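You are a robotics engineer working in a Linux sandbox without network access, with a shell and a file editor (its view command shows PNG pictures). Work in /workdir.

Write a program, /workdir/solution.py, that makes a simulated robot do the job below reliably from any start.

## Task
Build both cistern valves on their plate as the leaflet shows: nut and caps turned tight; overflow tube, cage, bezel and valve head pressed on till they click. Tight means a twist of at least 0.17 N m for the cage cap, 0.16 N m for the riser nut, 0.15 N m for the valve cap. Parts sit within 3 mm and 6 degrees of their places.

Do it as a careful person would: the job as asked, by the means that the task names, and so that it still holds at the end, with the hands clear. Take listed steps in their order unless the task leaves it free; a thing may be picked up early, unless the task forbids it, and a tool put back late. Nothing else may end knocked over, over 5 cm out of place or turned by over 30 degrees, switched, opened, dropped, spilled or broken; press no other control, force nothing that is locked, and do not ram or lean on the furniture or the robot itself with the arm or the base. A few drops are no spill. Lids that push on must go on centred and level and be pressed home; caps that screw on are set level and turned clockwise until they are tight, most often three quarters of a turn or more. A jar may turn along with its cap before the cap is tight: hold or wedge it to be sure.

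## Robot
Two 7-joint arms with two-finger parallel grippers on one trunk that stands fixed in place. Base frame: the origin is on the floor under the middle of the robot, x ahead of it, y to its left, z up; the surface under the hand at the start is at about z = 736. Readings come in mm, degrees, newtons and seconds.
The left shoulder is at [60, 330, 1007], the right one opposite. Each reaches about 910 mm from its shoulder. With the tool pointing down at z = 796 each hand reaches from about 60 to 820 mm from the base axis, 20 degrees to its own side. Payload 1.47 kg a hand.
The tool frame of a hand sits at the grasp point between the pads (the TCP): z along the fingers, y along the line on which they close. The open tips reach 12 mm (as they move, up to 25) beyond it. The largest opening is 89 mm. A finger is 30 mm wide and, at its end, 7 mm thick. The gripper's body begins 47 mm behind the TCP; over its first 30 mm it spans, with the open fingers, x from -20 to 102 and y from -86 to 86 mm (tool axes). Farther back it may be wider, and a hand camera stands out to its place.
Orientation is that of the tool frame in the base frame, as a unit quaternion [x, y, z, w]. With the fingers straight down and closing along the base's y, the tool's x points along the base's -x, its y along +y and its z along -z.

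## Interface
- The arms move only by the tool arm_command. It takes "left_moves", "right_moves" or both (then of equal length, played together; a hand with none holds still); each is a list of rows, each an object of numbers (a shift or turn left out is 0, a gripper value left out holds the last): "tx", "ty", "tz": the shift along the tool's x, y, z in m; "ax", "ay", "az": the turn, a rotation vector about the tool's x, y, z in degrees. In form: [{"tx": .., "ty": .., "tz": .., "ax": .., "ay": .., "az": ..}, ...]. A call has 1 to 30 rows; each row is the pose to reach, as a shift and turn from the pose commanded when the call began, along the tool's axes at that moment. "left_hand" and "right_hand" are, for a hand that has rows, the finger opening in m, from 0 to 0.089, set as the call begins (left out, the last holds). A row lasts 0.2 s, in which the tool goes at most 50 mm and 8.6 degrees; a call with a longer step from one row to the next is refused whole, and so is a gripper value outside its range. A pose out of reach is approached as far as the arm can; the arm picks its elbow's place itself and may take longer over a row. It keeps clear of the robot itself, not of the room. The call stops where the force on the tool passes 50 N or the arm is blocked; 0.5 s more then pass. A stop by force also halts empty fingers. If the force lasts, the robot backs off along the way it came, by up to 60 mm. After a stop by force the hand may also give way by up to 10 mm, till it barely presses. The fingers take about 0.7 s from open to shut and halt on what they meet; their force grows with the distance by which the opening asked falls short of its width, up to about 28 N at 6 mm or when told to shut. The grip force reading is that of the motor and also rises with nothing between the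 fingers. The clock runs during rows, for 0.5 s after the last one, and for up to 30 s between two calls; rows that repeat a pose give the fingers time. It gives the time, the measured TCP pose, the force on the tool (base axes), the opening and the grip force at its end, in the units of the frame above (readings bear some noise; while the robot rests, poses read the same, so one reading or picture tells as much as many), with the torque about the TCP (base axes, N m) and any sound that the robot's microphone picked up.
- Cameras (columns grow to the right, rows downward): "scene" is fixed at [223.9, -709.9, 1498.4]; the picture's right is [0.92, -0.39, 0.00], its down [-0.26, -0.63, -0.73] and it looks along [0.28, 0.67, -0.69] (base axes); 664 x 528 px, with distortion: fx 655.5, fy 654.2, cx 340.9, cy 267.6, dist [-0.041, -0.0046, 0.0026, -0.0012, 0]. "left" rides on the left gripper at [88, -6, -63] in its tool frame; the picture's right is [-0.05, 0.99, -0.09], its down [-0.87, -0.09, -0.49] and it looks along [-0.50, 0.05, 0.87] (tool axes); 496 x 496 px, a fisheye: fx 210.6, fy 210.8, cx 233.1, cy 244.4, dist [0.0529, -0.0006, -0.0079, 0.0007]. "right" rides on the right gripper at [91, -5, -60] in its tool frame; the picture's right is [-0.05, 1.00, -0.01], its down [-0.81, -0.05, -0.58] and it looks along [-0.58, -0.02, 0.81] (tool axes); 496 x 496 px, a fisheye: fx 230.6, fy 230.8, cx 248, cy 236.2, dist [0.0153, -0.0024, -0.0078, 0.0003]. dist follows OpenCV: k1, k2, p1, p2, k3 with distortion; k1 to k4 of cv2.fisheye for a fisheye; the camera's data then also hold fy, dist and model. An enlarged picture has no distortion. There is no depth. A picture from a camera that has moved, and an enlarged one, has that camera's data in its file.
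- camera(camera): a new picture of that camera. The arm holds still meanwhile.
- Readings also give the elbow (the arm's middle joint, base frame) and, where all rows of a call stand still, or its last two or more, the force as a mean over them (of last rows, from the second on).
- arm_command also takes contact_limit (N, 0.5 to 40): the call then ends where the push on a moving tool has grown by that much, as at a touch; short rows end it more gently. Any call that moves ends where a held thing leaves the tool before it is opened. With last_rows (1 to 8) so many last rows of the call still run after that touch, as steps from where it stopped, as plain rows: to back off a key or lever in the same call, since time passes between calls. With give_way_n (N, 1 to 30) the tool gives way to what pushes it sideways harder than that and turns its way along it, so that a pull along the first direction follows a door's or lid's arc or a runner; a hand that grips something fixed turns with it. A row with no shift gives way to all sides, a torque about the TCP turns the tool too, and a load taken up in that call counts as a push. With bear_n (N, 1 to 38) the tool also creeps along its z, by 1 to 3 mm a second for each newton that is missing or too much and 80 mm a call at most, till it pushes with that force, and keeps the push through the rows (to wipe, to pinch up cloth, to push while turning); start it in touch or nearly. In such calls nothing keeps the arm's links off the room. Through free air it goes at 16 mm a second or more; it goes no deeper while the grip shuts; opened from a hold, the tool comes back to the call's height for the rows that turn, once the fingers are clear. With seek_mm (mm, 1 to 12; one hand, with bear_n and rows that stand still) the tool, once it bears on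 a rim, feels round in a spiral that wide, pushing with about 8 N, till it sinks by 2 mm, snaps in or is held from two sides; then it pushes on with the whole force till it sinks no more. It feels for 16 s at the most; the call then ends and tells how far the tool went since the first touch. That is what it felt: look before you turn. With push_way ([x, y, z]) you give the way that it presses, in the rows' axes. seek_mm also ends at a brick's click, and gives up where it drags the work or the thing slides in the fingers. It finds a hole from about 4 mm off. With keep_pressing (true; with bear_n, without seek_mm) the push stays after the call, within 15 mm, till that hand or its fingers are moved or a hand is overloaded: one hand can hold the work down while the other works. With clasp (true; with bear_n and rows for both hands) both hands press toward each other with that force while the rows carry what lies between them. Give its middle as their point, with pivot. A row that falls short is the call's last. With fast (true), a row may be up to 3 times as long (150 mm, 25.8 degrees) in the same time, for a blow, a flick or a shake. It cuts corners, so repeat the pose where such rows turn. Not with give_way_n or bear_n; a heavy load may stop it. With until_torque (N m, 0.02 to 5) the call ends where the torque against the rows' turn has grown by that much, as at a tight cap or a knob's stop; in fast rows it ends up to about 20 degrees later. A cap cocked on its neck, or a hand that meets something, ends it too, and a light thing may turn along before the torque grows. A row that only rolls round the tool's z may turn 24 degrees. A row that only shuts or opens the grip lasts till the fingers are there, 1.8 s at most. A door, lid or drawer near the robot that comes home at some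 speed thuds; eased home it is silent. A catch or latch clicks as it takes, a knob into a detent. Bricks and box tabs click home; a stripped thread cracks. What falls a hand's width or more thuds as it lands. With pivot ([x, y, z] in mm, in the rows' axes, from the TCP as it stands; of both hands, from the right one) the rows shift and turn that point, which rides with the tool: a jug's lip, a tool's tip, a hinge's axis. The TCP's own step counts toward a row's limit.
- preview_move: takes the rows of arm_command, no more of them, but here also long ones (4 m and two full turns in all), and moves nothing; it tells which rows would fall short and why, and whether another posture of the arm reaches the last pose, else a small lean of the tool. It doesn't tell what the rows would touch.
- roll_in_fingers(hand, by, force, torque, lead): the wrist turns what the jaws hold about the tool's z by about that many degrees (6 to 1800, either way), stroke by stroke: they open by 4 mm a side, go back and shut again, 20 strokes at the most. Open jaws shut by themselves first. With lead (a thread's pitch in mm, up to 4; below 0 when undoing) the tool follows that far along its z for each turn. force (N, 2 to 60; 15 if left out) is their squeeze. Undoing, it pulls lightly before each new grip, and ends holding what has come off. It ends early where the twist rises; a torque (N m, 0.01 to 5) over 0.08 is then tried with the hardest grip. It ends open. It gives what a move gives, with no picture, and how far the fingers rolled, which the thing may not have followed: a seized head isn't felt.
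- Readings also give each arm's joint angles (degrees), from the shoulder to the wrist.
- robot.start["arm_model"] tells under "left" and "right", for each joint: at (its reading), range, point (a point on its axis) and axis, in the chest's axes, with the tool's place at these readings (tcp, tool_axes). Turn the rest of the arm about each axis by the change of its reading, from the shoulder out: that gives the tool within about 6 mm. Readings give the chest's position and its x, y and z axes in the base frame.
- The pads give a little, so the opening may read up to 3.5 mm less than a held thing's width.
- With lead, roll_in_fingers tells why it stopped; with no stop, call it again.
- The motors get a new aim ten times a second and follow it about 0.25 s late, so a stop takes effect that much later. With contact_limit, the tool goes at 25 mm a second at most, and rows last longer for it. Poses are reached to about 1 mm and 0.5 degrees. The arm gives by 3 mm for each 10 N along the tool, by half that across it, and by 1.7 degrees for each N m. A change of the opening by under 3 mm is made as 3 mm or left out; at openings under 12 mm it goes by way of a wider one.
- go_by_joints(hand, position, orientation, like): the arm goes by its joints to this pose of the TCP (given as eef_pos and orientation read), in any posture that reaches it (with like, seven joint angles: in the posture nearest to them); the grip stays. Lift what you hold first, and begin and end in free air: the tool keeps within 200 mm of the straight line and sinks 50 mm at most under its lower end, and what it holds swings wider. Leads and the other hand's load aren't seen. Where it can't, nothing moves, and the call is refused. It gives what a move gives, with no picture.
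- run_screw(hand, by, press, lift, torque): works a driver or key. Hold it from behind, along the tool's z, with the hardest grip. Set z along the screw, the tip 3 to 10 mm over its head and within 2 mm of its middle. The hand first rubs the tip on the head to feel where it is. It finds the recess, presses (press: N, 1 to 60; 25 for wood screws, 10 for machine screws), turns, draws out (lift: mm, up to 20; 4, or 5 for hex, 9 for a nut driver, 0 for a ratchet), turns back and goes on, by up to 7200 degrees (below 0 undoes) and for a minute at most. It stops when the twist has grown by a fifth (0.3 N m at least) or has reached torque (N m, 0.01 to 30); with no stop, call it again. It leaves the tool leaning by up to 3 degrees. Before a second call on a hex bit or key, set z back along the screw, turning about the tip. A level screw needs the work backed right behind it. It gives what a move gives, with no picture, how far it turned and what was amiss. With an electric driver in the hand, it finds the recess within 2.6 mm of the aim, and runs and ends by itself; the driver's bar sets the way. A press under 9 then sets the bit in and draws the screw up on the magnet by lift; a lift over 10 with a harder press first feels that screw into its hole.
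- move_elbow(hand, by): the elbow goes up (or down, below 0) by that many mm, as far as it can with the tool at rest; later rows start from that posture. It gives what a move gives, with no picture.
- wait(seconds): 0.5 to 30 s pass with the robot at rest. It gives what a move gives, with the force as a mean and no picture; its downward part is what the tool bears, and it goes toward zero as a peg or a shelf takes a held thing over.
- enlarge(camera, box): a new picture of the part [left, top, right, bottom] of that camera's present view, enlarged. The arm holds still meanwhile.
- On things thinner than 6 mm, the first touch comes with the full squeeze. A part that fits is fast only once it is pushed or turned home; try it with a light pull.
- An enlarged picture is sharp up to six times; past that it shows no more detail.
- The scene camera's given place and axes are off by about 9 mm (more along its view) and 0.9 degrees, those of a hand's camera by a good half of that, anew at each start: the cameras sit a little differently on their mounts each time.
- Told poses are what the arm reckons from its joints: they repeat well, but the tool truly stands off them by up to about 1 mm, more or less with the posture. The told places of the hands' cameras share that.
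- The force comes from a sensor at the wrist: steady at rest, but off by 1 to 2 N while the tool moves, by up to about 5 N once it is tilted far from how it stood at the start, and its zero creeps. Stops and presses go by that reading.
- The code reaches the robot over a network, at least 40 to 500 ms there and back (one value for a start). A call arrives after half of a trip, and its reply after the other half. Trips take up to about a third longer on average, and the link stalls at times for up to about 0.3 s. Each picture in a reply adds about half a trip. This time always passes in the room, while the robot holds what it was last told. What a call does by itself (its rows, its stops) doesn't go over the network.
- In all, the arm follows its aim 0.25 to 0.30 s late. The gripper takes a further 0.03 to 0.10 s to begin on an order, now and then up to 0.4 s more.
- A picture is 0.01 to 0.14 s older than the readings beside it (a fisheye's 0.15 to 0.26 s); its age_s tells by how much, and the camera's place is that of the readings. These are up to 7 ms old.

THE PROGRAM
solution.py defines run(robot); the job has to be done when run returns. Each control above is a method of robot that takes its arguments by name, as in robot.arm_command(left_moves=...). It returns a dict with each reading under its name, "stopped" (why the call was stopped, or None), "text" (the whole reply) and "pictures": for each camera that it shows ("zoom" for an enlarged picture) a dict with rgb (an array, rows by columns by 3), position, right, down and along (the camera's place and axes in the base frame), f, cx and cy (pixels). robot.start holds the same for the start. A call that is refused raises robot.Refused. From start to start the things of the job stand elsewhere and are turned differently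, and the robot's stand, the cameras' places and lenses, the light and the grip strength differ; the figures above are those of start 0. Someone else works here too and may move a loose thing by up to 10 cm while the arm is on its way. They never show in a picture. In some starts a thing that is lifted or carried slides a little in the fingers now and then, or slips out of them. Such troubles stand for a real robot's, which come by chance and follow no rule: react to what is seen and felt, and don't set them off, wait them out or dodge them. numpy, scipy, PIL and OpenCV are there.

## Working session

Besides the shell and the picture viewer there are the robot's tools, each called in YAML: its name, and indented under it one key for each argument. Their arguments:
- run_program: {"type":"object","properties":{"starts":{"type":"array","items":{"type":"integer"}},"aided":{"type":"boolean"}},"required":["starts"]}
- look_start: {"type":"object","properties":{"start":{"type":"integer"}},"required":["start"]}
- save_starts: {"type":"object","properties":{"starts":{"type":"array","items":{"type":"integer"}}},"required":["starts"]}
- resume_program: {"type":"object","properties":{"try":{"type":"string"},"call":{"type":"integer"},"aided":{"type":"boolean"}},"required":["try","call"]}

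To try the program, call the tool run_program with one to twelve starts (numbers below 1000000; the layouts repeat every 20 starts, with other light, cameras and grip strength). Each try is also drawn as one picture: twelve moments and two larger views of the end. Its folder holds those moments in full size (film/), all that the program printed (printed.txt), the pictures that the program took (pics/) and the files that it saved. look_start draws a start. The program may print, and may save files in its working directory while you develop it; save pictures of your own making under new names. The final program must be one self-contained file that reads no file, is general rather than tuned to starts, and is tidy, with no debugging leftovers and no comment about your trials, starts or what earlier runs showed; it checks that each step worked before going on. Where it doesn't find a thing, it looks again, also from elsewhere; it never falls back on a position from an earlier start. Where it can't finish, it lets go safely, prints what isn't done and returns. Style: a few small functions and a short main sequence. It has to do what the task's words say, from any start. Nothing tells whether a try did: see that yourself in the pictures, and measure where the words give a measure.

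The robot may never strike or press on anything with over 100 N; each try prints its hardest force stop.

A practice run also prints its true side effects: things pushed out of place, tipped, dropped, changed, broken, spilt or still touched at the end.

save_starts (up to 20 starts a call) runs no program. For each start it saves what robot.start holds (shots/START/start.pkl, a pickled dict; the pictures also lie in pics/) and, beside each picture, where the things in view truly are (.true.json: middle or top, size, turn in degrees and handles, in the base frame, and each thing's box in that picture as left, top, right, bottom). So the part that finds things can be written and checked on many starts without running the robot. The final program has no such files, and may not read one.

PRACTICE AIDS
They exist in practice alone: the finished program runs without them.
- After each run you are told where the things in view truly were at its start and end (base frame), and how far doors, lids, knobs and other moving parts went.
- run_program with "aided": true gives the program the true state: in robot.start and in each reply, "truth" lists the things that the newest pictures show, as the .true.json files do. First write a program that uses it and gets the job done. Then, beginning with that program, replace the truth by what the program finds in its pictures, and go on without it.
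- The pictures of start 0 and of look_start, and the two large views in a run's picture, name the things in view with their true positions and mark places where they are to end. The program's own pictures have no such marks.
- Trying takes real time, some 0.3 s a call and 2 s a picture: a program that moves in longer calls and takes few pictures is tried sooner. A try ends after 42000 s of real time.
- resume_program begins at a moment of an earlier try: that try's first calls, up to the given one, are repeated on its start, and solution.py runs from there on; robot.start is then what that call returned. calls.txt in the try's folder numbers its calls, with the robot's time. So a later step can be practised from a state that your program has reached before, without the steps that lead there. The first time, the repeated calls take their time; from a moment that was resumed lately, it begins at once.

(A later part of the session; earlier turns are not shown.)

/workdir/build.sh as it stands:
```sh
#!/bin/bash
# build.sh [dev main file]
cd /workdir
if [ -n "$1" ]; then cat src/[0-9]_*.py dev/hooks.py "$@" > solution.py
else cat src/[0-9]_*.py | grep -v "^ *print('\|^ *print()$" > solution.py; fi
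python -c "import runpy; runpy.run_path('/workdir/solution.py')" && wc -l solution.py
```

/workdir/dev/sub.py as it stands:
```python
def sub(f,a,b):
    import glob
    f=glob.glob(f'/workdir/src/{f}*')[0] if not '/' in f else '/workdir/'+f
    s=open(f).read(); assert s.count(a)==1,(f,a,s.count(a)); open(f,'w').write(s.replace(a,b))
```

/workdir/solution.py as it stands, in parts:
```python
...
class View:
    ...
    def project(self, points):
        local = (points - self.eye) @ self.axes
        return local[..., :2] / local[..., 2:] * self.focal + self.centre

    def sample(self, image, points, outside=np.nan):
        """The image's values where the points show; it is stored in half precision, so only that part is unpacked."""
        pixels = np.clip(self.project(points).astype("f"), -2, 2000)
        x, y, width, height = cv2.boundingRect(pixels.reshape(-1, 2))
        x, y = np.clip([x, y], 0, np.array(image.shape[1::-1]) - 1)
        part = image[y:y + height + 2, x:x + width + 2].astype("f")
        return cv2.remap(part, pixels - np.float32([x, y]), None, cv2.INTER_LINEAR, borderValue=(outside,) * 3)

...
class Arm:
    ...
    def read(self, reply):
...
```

```bash
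cd /workdir; cat src/7_fit.py src/8_main.py; ls runs | tail -5; ls /tmp/*.py
```

```text
# ---------------------------------------------------------------- fitting

def lower(arm, hand, end, *careful):
    """Feels down to a height above the hand's pose; tells if it touched.

    Near the careful heights it goes step by step, steering out the arm's wavering and yielding to side forces.
    """
    rest = arm.force
    while (height := arm.aim.at[2] - hand.at[2]) > end + 0.1:
        goal = max([end] + [min(z + 2.5, height - 0.9) for z in careful if height > z - 3.5])
        push = (arm.force - rest) * FLAT
        give = unit(push) * np.clip(0.4 * norm(push) - 0.25, 0, 0.6)
        hand = hand.moved(give)
        steer = give + 0.7 * (hand.at - arm.hand.at) * FLAT
        if arm.feel(arm.aim.moved(steer + (goal - height) * UP), 3, 3) or arm.force[2] > rest[2] + 2.5:
            return True
    return False


def lowest_way(bench, step, hand, wanted):
    """How near the hand can come to the wanted height above its pose without meeting the step's valve."""
    stack, least = np.vstack([other.skin for other in bench.stack(bench.home(step))]), 0.5 if step.push > 4 else 1.5
    return next((z for z in np.arange(wanted, 100, 0.5) if hand.moved(z * UP).gap(stack) > least), 100)


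def centre_over(arm, bench, step):
    """Brings the held part just over its post; gives the hand's pose with the part at home."""
    home, post = bench.home(step), bench.fitted[step.post]
    hover = approach(arm, bench, home)[1].moved((entry(bench, home) + 20) * UP)
    views = two_views(arm, bench, post, hover)
    match, seen = locate(post, views, around(4), (2, 2, 2), 0.4 * (post.height > 80), bench.stack(post))
    print('  measure',post.name,arm.name,'%.2f'%match,(seen.foot-post.foot)@frame(UP,views[0].axes[:,0]))
    if not sees_load(arm):
        raise Trouble(f"the {step.name} has slipped")
    if match < 0.33:
        raise Trouble(f"the {post.name} cannot be made out")
    bench.recentre(seen)
    home = bench.home(step)
    hand = carried(arm.hand, arm.load, home)
    arm.go(hand.moved((entry(bench, home) + 4.5) * UP))
    return hand


def put_on(arm, bench, step):
    """Pushes the held part down its post as far as the hand can go."""
    hand = centre_over(arm, bench, step)
    if step.name == WASHER:
        return put_washer_on(arm, bench, step, hand)
    home, post = bench.home(step), bench.fitted[step.post]
    low, mouth = lowest_way(bench, step, hand, -4), post.top[2] - home.foot[2] - step.neck * bench.scale
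    while lower(arm, hand, low, entry(bench, home), mouth, step.rest) and not arm.shut:
        height = arm.hand.at[2] - hand.at[2]
        if height < step.rest + np.clip((mouth - step.rest) / 2, 2.5, 7):
            arm.press(min(step.push, 28), hand.at[2] + low)
            break
        if height < low + 3:
            break
        if not arm.seek():
            raise Trouble(f"the {step.name} does not go on")
        hand = hand.moved((arm.aim.at - hand.at) * FLAT)
    if arm.shut:
        raise Trouble(f"the {step.name} has slipped")
    print(' put_on',step.name,arm.load.foot-home.foot,'low',low)
    release(arm, 30 + step.hold)


def put_washer_on(arm, bench, step, hand):
    """The washer drags on the inlet while it is squeezed, so it is only started on it, and then pushed from above."""
    home = bench.home(step)
    rise = entry(bench, home)
    if lower(arm, hand, rise - 12, rise):
        arm.press(step.push, hand.at[2] + rise - 12)
    print(' washer w %.1f of %.1f'%(arm.hand.width,2*home.radius),arm.load.foot-home.foot-rise*UP)
    if arm.hand.at[2] > hand.at[2] + rise - 9 or arm.hand.width < 2 * home.radius - 2.5:  # once on, it parts the fingers
        arm.go(arm.aim.moved(30 * UP))
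        raise Trouble(f"the {step.name} did not go on cleanly")
    release(arm, 30 + step.hold)
    push_on_top(arm, bench, step, home.moved(rise * UP))


def inspect(arm, bench, step, lead=-0.1):
    """Where on its valve the part now sits; its outline must have that lead over the edges that it would hide."""
    home, post = bench.home(step), bench.fitted[step.post]
    home = home.moved((home.middle - post.top)[2] * post.axis * FLAT)
    rise = entry(bench, home) + 2
    span = np.clip(120 - home.height, 10, rise)
    view = arm.look(home.moved(span / 2 * UP), 6 + span / 3)
    match, seen = locate(home, [view], np.outer(np.arange(-3, rise, 0.5), post.axis), (1, 1, 3), 2, bench.stack(home))
    hidden = fit(post, [view], (1, 1, 1), 0, [Stencil(seen), *bench.stack(post)])[0]
    print(' after %.2f col %.1f'%(match,view.off_colour(seen, bench.stack(home))),seen.foot-home.foot,arm.name,step.name,'hid %.2f'%hidden)
    if match - 0.03 * view.off_colour(seen, bench.stack(home)) ** 2 < max(0.2, hidden + lead):
        raise Trouble(f"the {step.name} is not on its valve")
    return replace(home, foot=home.foot * FLAT + seen.foot * UP)


def push_on_top(arm, bench, step, body):
    """Presses a part down with the fingertips on its rim, crosswise to how they were, which levels a cocked one."""
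    rim = body.scale * body.shape.corner[body.shape.corner[:, 1] == body.shape.height, 0]
    width, points = 2 * rim.min() - 3 if step.clicks else rim.min() + rim.max() + 0.5, bench.beside(body)
    hands = [Hand(body.top, pointing_down(angle), width).back(fingertip(width)) for angle in range(0, 360, 15)]
    hand = easiest(arm, hands, points, arm.hand.axes[:, 1])
    low = lowest_way(bench, step, hand, bench.home(step).foot[2] - body.foot[2] - 4)
    travel(arm, bench, hand.moved(10 * UP))
    if lower(arm, hand, low, 0, low + 4):
        arm.press(step.push + 4, hand.at[2] + low)
    arm.feel(arm.aim.moved(4 * UP), 8, 2)
    arm.grip(2 * body.radius + 10)
    arm.go(hand.moved((40 + max(0, entry(bench, body) - body.height)) * UP))


def push_cage(arm, bench):
    """Presses the cage down by its sides, when its top is covered."""
    cage = bench.fitted["valve cage"]
    hands = [grip_on(cage, 0.5 * cage.height, angle, 55, (0, 0, 12)).opened(14) for angle in range(0, 360, 10)]
    hand = easiest(arm, hands, bench.obstacles(cage.name))
    travel(arm, bench, hand.back(50))
    arm.feel(hand, 4, 4)
    arm.take_hold(cage.middle, hand.width - 14)
    arm.press(36, hand.at[2] - 7)
    arm.grip(hand.width)
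    arm.go(hand.back(50))


def steady(arms, bench, cap):
    """Grips the valve head from the side, as the riser would turn with the cap; gives the arm that does."""
    head = bench.fitted["valve head"]
    arm = min(arms, key=lambda arm: arm.side * (bench.fitted["seat"].foot - head.foot)[1])
    hands = [grip_on(head, 0.9 * head.height, -angle * arm.side, 90, (0, 0, 7)).opened(16) for angle in (70, 80, 90)]
    hand = easiest(arm, hands, bench.beside(cap))
    make_way(arms, arm, bench)
    travel(arm, bench, hand.back(45))
    match, seen = locate(head, [arm.look(head)], around(4) @ hand.axes.T, (1, 0.1, 1), 0, [cap, *bench.stack(head)])
    print(' steady',match,seen.foot-head.foot,arm.reply[arm.name+'_joint angles'])
    if match < 0.3 or arm.feel(hand.moved((seen.foot - head.foot) * [1, 1, 0.5]), 5, 4):
        raise Trouble("the valve head cannot be held")
    arm.take_hold(seen.middle, hand.width - 16)
    return arm


def strokes(arms, bench, step):
    """The longest easy clockwise stroke on a cap or nut: (arm, the hand's first pose, degrees)."""
    body, points, options = bench.home(step), bench.obstacles(step.name), []
    points = points[norm(points - body.middle) < 350]
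    overhang = entry(bench, body) - body.height  # of the post, which the leaning hand has to reach past
    for arm, lean in itertools.product(arms, (0, 30, 35, 40, 47, 55)):
        depth = min(13, 100 - overhang) if lean else step.hold * body.scale - 1
        hands = [grip_on(body, depth, angle, lean) for angle in range(360, 0, -10)]
        costs = np.array(2 * [effort(arm, hand.opened(10), points) for hand in hands])
        slacks = 2 * [arm.slack(hand) for hand in hands]  # the wrist may flip over in a leaning stroke, which costs reach
        for i, n in itertools.product(range(36), range(3, 19)):
            extra = 80 + lean / 2 + 100 * (slacks[i] < 50 or slacks[i + n] < 175) if lean else 0
            options.append((costs[i:i + n + 1].max() / 2 + 600 / n + extra, arm, hands[i], 10 * n))
    cost, *choice = min(options, key=first)
    if cost == np.inf:
        raise Trouble(f"no way to turn the {body.name}")
    return choice


def turned(hand, centre, start, end):
    """Poses that turn the hand clockwise, between two angles, down the thread through the centre."""
    angles = np.linspace(start, end, int(abs(end - start) / 8.2) + 2)[1:]
    return [hand.moved(-centre).moved(centre - PITCH * angle / 360 * UP, turn(-angle * UP)) for angle in angles]


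def dry_stroke(arm, start, centre, stroke):
    """Turns the open hand through the stroke and back; gives how its readings drift with the angle."""
    angles, readings = np.linspace(0, stroke, stroke // 25 + 2), [arm.wrench(centre)]
    for begin, end in zip(angles, angles[1:]):
        arm.follow(turned(start, centre, begin, end))
        readings.append(arm.wrench(centre))
    arm.follow(turned(start, centre, stroke, 0) + [start])
    return make_interp_spline(angles, readings - readings[0], 1)


def wind(arm, centre, stroke, torque, rest, drift):
    """Turns what the fingers hold through a stroke, or until it is tight: (degrees, the twist if tight, else 0).

    The hand bears down and shifts with any side force, which could lever the valve out of its snap fit.
    Friction builds up along a stroke, so a twist that is only a little past the torque counts only early in it.
    """
    done = firm = slow = 0
    felt, clicks = arm.wrench(centre) - rest, arm.clicks
    while done < stroke and firm < 10 and arm.clicks == clicks and not arm.fell_short:
        shift = 0.2 * (felt[:3] - 8 * UP)
        hand, centre = arm.aim.moved(shift), centre + shift
        stopped = arm.follow(turned(hand, centre, 0, 2 if slow else min(24, stroke - done)), until_torque=0.13 + slow / 5)
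        done += wrap(bearing(hand.axes[:, 1]) - bearing(arm.aim.axes[:, 1])) + 1e-3
        felt = arm.wrench(centre) - rest - drift(done)
        firm += (felt[3] > torque + 0.05) + 10 * (felt[3] > torque + 0.2)
        slow = 5 if stopped else max(slow - 1, felt[3] > torque - 0.05)
        print(' %.0f:%.2f(%.0f,%.0f)'%(done,felt[3],norm(felt[:2]),felt[2]),end='')
    print()
    return done, felt[3] * (felt[3] > torque + 0.2 or firm >= 10 and done < 60)


def screw(arms, bench, step, body):
    """Turns a cap or nut down, stroke by stroke, until it is tight."""
    arm, last, stroke = strokes(arms, bench, step)
    print(' strokes',arm.name,arm.attitude(last),stroke)
    make_way(arms, arm, bench)
    start, clicks = last.opened(10).moved(body.foot - bench.home(step).foot), arm.clicks
    travel(arm, bench, start.moved(20 * UP))
    arm.feel(start, 3, 4)
    match, seen = locate(body, [arm.look(body)], around(3), (1.5, 1, 1), 0, bench.stack(body))
    centre = (seen if match > 0.35 else body).middle
    start = start.moved((centre - body.middle) * FLAT)
    drift = dry_stroke(arm, start, centre, stroke)
    for _ in range(3000 // stroke + 2):
        if norm(arm.aim.at - start.at) > 2:
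            raise Trouble(f"the {arm.name} hand did not get to the {step.name}")
        rest = arm.wrench(centre)
        centre = arm.take_hold(centre, last.width)
        done, twist = wind(arm, centre, stroke, step.torque, rest, drift)
        arm.follow([replace(arm.aim, at=arm.hand.at)])
        arm.grip(start.width)
        if arm.clicks < clicks:
            raise Trouble("a snap fit came loose")
        if twist:
            print(f"The {step.name} is tight at {twist:.2f} N m.")
            return arm.go(arm.aim.moved(40 * UP))
        start = start.moved(-min(PITCH * done / 360, start.at[2] - last.at[2]) * UP)
        arm.follow(turned(start, centre, done, 0) + [start])
    raise Trouble(f"the {step.name} does not get tight")


def tighten(arms, bench, step, body):
    """Screws a cap or nut tight, with the other hand's help where it takes that."""
    if step.post != "valve head":
        return screw(arms, bench, step, body)
    holder = steady(arms, bench, body)
    bench.hands = [holder.hand]
    try:
        return screw([arm for arm in arms if arm is not holder], bench, step, body)
    finally:
        bench.hands = []
        holder.grip(holder.hand.width + 16)
        holder.go(holder.aim.back(120))


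# ---------------------------------------------------------------- the job

def visit(arms, bench, step, anew=False):
    """Has a hand over the part's place, if need be anew from another side; gives its arm."""
    home = bench.home(step)
    for arm in arms * (not anew):
        if norm((arm.hand.at - home.foot) * FLAT) < 25 and arm.hand.axes[2, 2] < -0.99 and arm.hand.width > 2 * home.radius:
            return arm
    arm = nearest(arms, home)
    place = home.foot + (max(entry(bench, home), home.height + step.rest) + 50) * UP
    hands = [Hand(place, pointing_down(angle), 2 * home.radius + 10) for angle in range(0, 360, 15)]
    make_way(arms, arm, bench)
    travel(arm, bench, easiest(arm, hands, bench.beside(home), arm.hand.axes[:, 1] * anew))
    return arm


def make_click(arms, bench, step):
    """Presses on the snap fits of the step's valve in turn while a click is missing, or was undone by a pop."""
    stack = [body.name for body in bench.stack(bench.home(step))]
    below = [other for other in LEAFLET if other.clicks and other.name in stack]
    for suspect in 3 * ([step] * step.clicks + (below[1:] or below)):
        if sum(arm.clicks for arm in arms) >= bench.clicks + step.clicks:
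            return
        arm = visit(arms, bench, step)
        if suspect.name == "valve cage" and suspect is not step:
            push_cage(arm, bench)
        else:
            push_on_top(arm, bench, suspect, bench.home(suspect).moved(suspect.rest * UP))
    if sum(arm.clicks for arm in arms) < bench.clicks + step.clicks:
        print(f"A click is missing at the {step.name}.")


def settle(arms, bench, step):
    """Sees how the part sits on its valve, and presses or turns it home."""
    home = bench.home(step)
    body = inspect(visit(arms, bench, step), bench, step)
    for _ in range(0 if step.clicks or step.torque else 3):
        if body.foot[2] > home.foot[2] + 2.5:
            push_on_top(visit(arms, bench, step), bench, step, body)
            body = inspect(visit(arms, bench, step), bench, step)
    if body.foot[2] < home.foot[2] + step.rest + 5:
        make_click(arms, bench, step)
        if step.torque:
            tighten(arms, bench, step, body)
    return body if body.foot[2] < home.foot[2] + 2.5 and not step.torque else inspect(visit(arms, bench, step), bench, step)


def find_cocked(arm, bench, home):
    """Lists the part as loose if it hangs askew on top of its valve."""
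    bench.fallen.add(home.name)
    seen = measure(arm, bench, home.moved(entry(bench, home) * UP), arm.aim)
    if abs(seen.axis[2]) > 0.96:
        raise Trouble(f"the {home.name} is not on top of its valve")
    bench.loose[home.name] = seen


def find_again(arms, bench, step, tries):
    """After a mishap, looks for the part on its valve and on the table."""
    home, taken = bench.home(step), step.name not in bench.loose
    last = bench.loose.get(step.name) or arms[0].load or arms[1].load or home
    free_hands(arms, bench)
    if taken and step.name in bench.loose:
        return
    if norm((last.foot - home.foot) * FLAT) < 25 or step.name in bench.fallen and tries > 2:
        with suppress(Trouble):
            inspect(visit(arms, bench, step, anew=True), bench, step, -0.1 if last is home else max(-0.1, 0.4 - tries / 10))
            bench.loose.pop(step.name, None)
            return
        with suppress(Trouble):
            return find_cocked(visit(arms, bench, step), bench, home)
    look_for(arms, bench, step.name, last.middle)


def install(arms, bench, step):
    """Gets one part from the table to its place, with several tries."""
    for tries in range(10):
        try:
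            if tries:
                find_again(arms, bench, step, tries)
            if step.name in bench.loose:
                put_on(fetch(arms, bench, step), bench, step)
            body, home = settle(arms, bench, step), bench.home(step)
            if body.foot[2] < home.foot[2] + 5:
                bench.fitted[step.name], bench.clicks = home, sum(arm.clicks for arm in arms)
                return
            print(f"The {step.name} sits too high.")
            if not step.torque or body.foot[2] > home.foot[2] + step.rest + 5:
                bench.loose[step.name] = body
                put_on(fetch(arms, bench, step), bench, step)
        except (Trouble, ValueError, arms[0].robot.Refused) as trouble:
            print(f"At the {step.name}: {trouble}.")
    raise Trouble(f"the {step.name} could not be fitted")


def run(robot):
    arms, bench = [Arm(robot, "left"), Arm(robot, "right")], Bench()
    try:
        get_ready(arms, bench)
        for step in LEAFLET:
            install(arms, bench, step)
    except (Trouble, ValueError, robot.Refused) as trouble:
        print(f"Stopped: {trouble}. Not fitted:", ", ".join(s.name for s in LEAFLET if s.name not in bench.fitted))
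    with suppress(Trouble, robot.Refused):
        free_hands(arms, bench)
        make_way(arms, None, bench)
106_start160
106_start161
106_start170
106_start171
107_start159
/tmp/7_new.py
/tmp/a.py
/tmp/b.py
/tmp/ch.py
/tmp/e.py
/tmp/e1.py
/tmp/e2.py
/tmp/e3.py
/tmp/e4.py
/tmp/e5.py
/tmp/f.py
/tmp/g.py
/tmp/l.py
/tmp/mem.py
/tmp/s.py
/tmp/s2.py
/tmp/sc.py
/tmp/t.py
/tmp/v.py
/tmp/v2.py
```

```bash
cd /workdir; diff <(cat dev/src_105/[0-9]_*.py) <(cat src/[0-9]_*.py); cat > /tmp/edge.py <<'E'
import runpy, numpy as np, warnings
for f in ('dev/final_105.py','solution.py'):
    S=runpy.run_path('/workdir/'+f)
    rng=np.random.default_rng(0)
    img=rng.uniform(0,255,(496,496,3)).astype('f')
    v=S['View'](img,np.zeros(3),np.eye(3),500.,np.array([248.,248]),[],np.zeros(2))
    cases={'empty':np.zeros((1,0,3)),'nan':np.array([[[np.nan,0,100],[0,0,100.]]]),'inf':np.array([[[1,0,0.],[0,0,100.]]]),
     'zero':np.array([[[0,0,0.],[0,0,100.]]]),
     'outR':np.array([[[100,0,100.],[200,0,100.]]]),'outL':np.array([[[-100,-100,100.],[-200,-100,100.]]]),'mix':np.array([[[-100,-100,100.],[10,10,100.],[49.3,49.3,100],[49.5,0,100],[-49.6,-49.6,100]]]),
     'one':np.array([[[3.33,7.77,100.]]]),'edge':np.array([[[49.39,49.39,100.]]]), 'justleft':np.array([[[-49.75,0,100.],[-49.5,0,100]]])}
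    for k,p in cases.items():
        try: r=v.sample(img,p); r=None if r is None else np.round(r[...,0],1).tolist()
        except Exception as e: r=type(e).__name__+str(e)[:60]
        print(f,k,r)
E
python /tmp/edge.py 2>&1 | grep -v Warn | sort -k2,2 -s
```

```text
350c350,355
<         return cv2.remap(image, self.project(points).astype("f"), None, cv2.INTER_LINEAR, borderValue=(outside,) * 3)
---
>         """The image's values where the points show; it is stored in half precision, so only that part is unpacked."""
>         pixels = np.clip(self.project(points).astype("f"), -2, 2000)
>         x, y, width, height = cv2.boundingRect(pixels.reshape(-1, 2))
>         x, y = np.clip([x, y], 0, np.array(image.shape[1::-1]) - 1)
>         part = image[y:y + height + 2, x:x + width + 2].astype("f")
>         return cv2.remap(part, pixels - np.float32([x, y]), None, cv2.INTER_LINEAR, borderValue=(outside,) * 3)
356,358c361,363
<             image = cv2.GaussianBlur(self.image, (0, 0), 0.6 * size)
<             slope = (cv2.Sobel(image, -1, 1, 0) + 1j * cv2.Sobel(image, -1, 0, 1)) * np.float32(size / 8)
<             square = np.nan_to_num((slope ** 2).sum(2) * (image.mean(2) + 25) ** -2)
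---
>             colours = cv2.split(cv2.GaussianBlur(self.image.astype("f"), (0, 0), 0.6 * size))
>             square = sum((cv2.Sobel(colour, -1, 1, 0) + 1j * cv2.Sobel(colour, -1, 0, 1)) ** 2 for colour in colours)
>             square = np.nan_to_num(square * (np.float32(size / 8) / (sum(colours) / 3 + 25)) ** 2)
360c365
<             self.directions = cv2.GaussianBlur(np.dstack([square.real, square.imag]), (0, 0), size)
---
>             self.directions = np.half(cv2.GaussianBlur(np.dstack([square.real, square.imag]), (0, 0), size))
401,403c406,409
<     eye = views[0].eye
<     xs, ys = np.arange(360, -190, -PIXEL), np.arange(330, -330, -PIXEL)
<     points = (grid(xs, ys, [level - eye[2]]) + eye).reshape(len(xs), len(ys), 3)
---
>     eye, size = views[0].eye, (int(660 / PIXEL), int(550 / PIXEL))
>     whole = replace(views[0], axes=frame(-UP, heading(-90)), focal=(eye[2] - level) / PIXEL,
>                     centre=np.array([330, 360]) / PIXEL)
>     corners = eye + grid([-100, 100], [-100, 100], [level - eye[2]])
408,411c414,417
<         weight = view.sample(feather, points, 0)[..., None]
<         image, total = image + weight * view.sample(view.image, points, 0), total + weight
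<     return View(image / np.where(total > 0, total, np.nan), eye, frame(-UP, heading(-90)), (eye[2] - level) / PIXEL,
<                 np.array([ys[0], xs[0]]) / PIXEL, views[0].riders, views[0].white)
---
>         warp = cv2.getPerspectiveTransform(view.project(corners).astype("f"), whole.project(corners).astype("f"))
>         image += cv2.warpPerspective(view.image * feather[..., None], warp, size)
>         total += cv2.warpPerspective(feather, warp, size)
>     return replace(whole, image=np.half(image / np.where(total > 0, total, np.nan)[..., None]))
878c884
<             near = showing(near, body.middle) or showing(near, body.foot)
---
>             near = showing(near, body.middle) or (showing(near, body.foot) if body.upright else [])
969c975,976
<         return bare, plate, grown(grown(~bare & ~plate, -60), 64)
---
>         large = grown(grown(np.pad(~bare & ~plate, 50, constant_values=True), -60), 64)
>         return bare, plate, large[50:-50, 50:-50]
990a998,1000
>     def misses_at(self, body):
>         return sum(miss.name == body.name and overlap(miss, body) for miss in self.misses)
> 
1000c1010,1011
<         changed |= self.shadow(self.first_places[name].skin, view) if name in self.first_places else ~plate & ~large
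---
>         known = name in self.first_places and self.misses_at(self.first_places[name]) < 2
>         changed |= self.shadow(self.first_places[name].skin, view) if known else ~plate & ~large
1016c1027
<             doubt = sum(miss.name == name and overlap(miss, body) for miss in self.misses) + 0.5 * (not body.plumb)
---
>             doubt = self.misses_at(body) + 0.5 * (not body.plumb)
dev/final_105.py edge [[122.5]]
solution.py edge [[122.5]]
dev/final_105.py empty errorOpenCV(4.12.0) /io/opencv/modules/imgproc/src/imgwarp.cpp:17
solution.py empty errorOpenCV(4.12.0) /io/opencv/modules/imgproc/src/imgwarp.cpp:17
dev/final_105.py inf [[nan, 186.0]]
solution.py inf [[nan, nan]]
dev/final_105.py justleft [[nan, 59.70000076293945]]
solution.py justleft [[nan, 59.70000076293945]]
  return local[..., :2] / local[..., 2:] * self.focal + self.centre
  return local[..., :2] / local[..., 2:] * self.focal + self.centre
  return local[..., :2] / local[..., 2:] * self.focal + self.centre
  return local[..., :2] / local[..., 2:] * self.focal + self.centre
dev/final_105.py mix [[nan, 21.299999237060547, 157.89999389648438, nan, 162.39999389648438]]
solution.py mix [[nan, 21.299999237060547, 157.89999389648438, nan, 162.39999389648438]]
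dev/final_105.py nan [[nan, 186.0]]
solution.py nan [[nan, nan]]
dev/final_105.py one [[46.79999923706055]]
solution.py one [[46.79999923706055]]
dev/final_105.py outL [[nan, nan]]
solution.py outL [[nan, nan]]
dev/final_105.py outR [[nan, nan]]
solution.py outR [[nan, nan]]
dev/final_105.py zero [[nan, 186.0]]
solution.py zero [[nan, nan]]
```

```bash
cd /workdir; python - <<'E'
exec(open('/workdir/dev/sub.py').read())
sub('2_','pixels = np.clip(self.project(points).astype("f"), -2, 2000)','pixels = np.fmin(np.fmax(self.project(points).astype("f"), -2), 2000)')
sub('8_','except (Trouble, ValueError, arms[0].robot.Refused) as trouble','except (Trouble, ValueError, cv2.error, arms[0].robot.Refused) as trouble')
sub('8_','except (Trouble, ValueError, robot.Refused) as trouble','except (Trouble, ValueError, cv2.error, robot.Refused) as trouble')
E
./build.sh; python /tmp/edge.py 2>&1 | grep -E "nan |inf |zero |mix " | sort -k2,2 -s; grep -n "print(" solution.py; python -m pyflakes solution.py 2>&1 | head; cp solution.py dev/final_108.py; rm -rf dev/src_108; cp -r src dev/src_108; df -h /workdir | tail -1; free -m; pgrep -af python
```

```text
1826 solution.py
/workdir/dev/final_105.py:347: RuntimeWarning: divide by zero encountered in divide
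/workdir/solution.py:347: RuntimeWarning: divide by zero encountered in divide
dev/final_105.py inf [[nan, 186.0]]
solution.py inf [[nan, 186.0]]
dev/final_105.py mix [[nan, 21.299999237060547, 157.89999389648438, nan, 162.39999389648438]]
solution.py mix [[nan, 21.299999237060547, 157.89999389648438, nan, 162.39999389648438]]
dev/final_105.py nan [[nan, 186.0]]
solution.py nan [[nan, 186.0]]
dev/final_105.py zero [[nan, 186.0]]
solution.py zero [[nan, 186.0]]
1701:            print(f"The {step.name} is tight at {twist:.2f} N m.")
1751:        print(f"A click is missing at the {step.name}.")
1807:            print(f"The {step.name} sits too high.")
1812:            print(f"At the {step.name}: {trouble}.")
1823:        print(f"Stopped: {trouble}. Not fitted:", ", ".join(s.name for s in LEAFLET if s.name not in bench.fitted))
python3.13: No module named pyflakes
/dev/vda        252G  9.9G   72G  13% /
               total        used        free      shared  buff/cache   available
Mem:            3983         378        2551          13        1304        3605
Swap:              0           0           0
```

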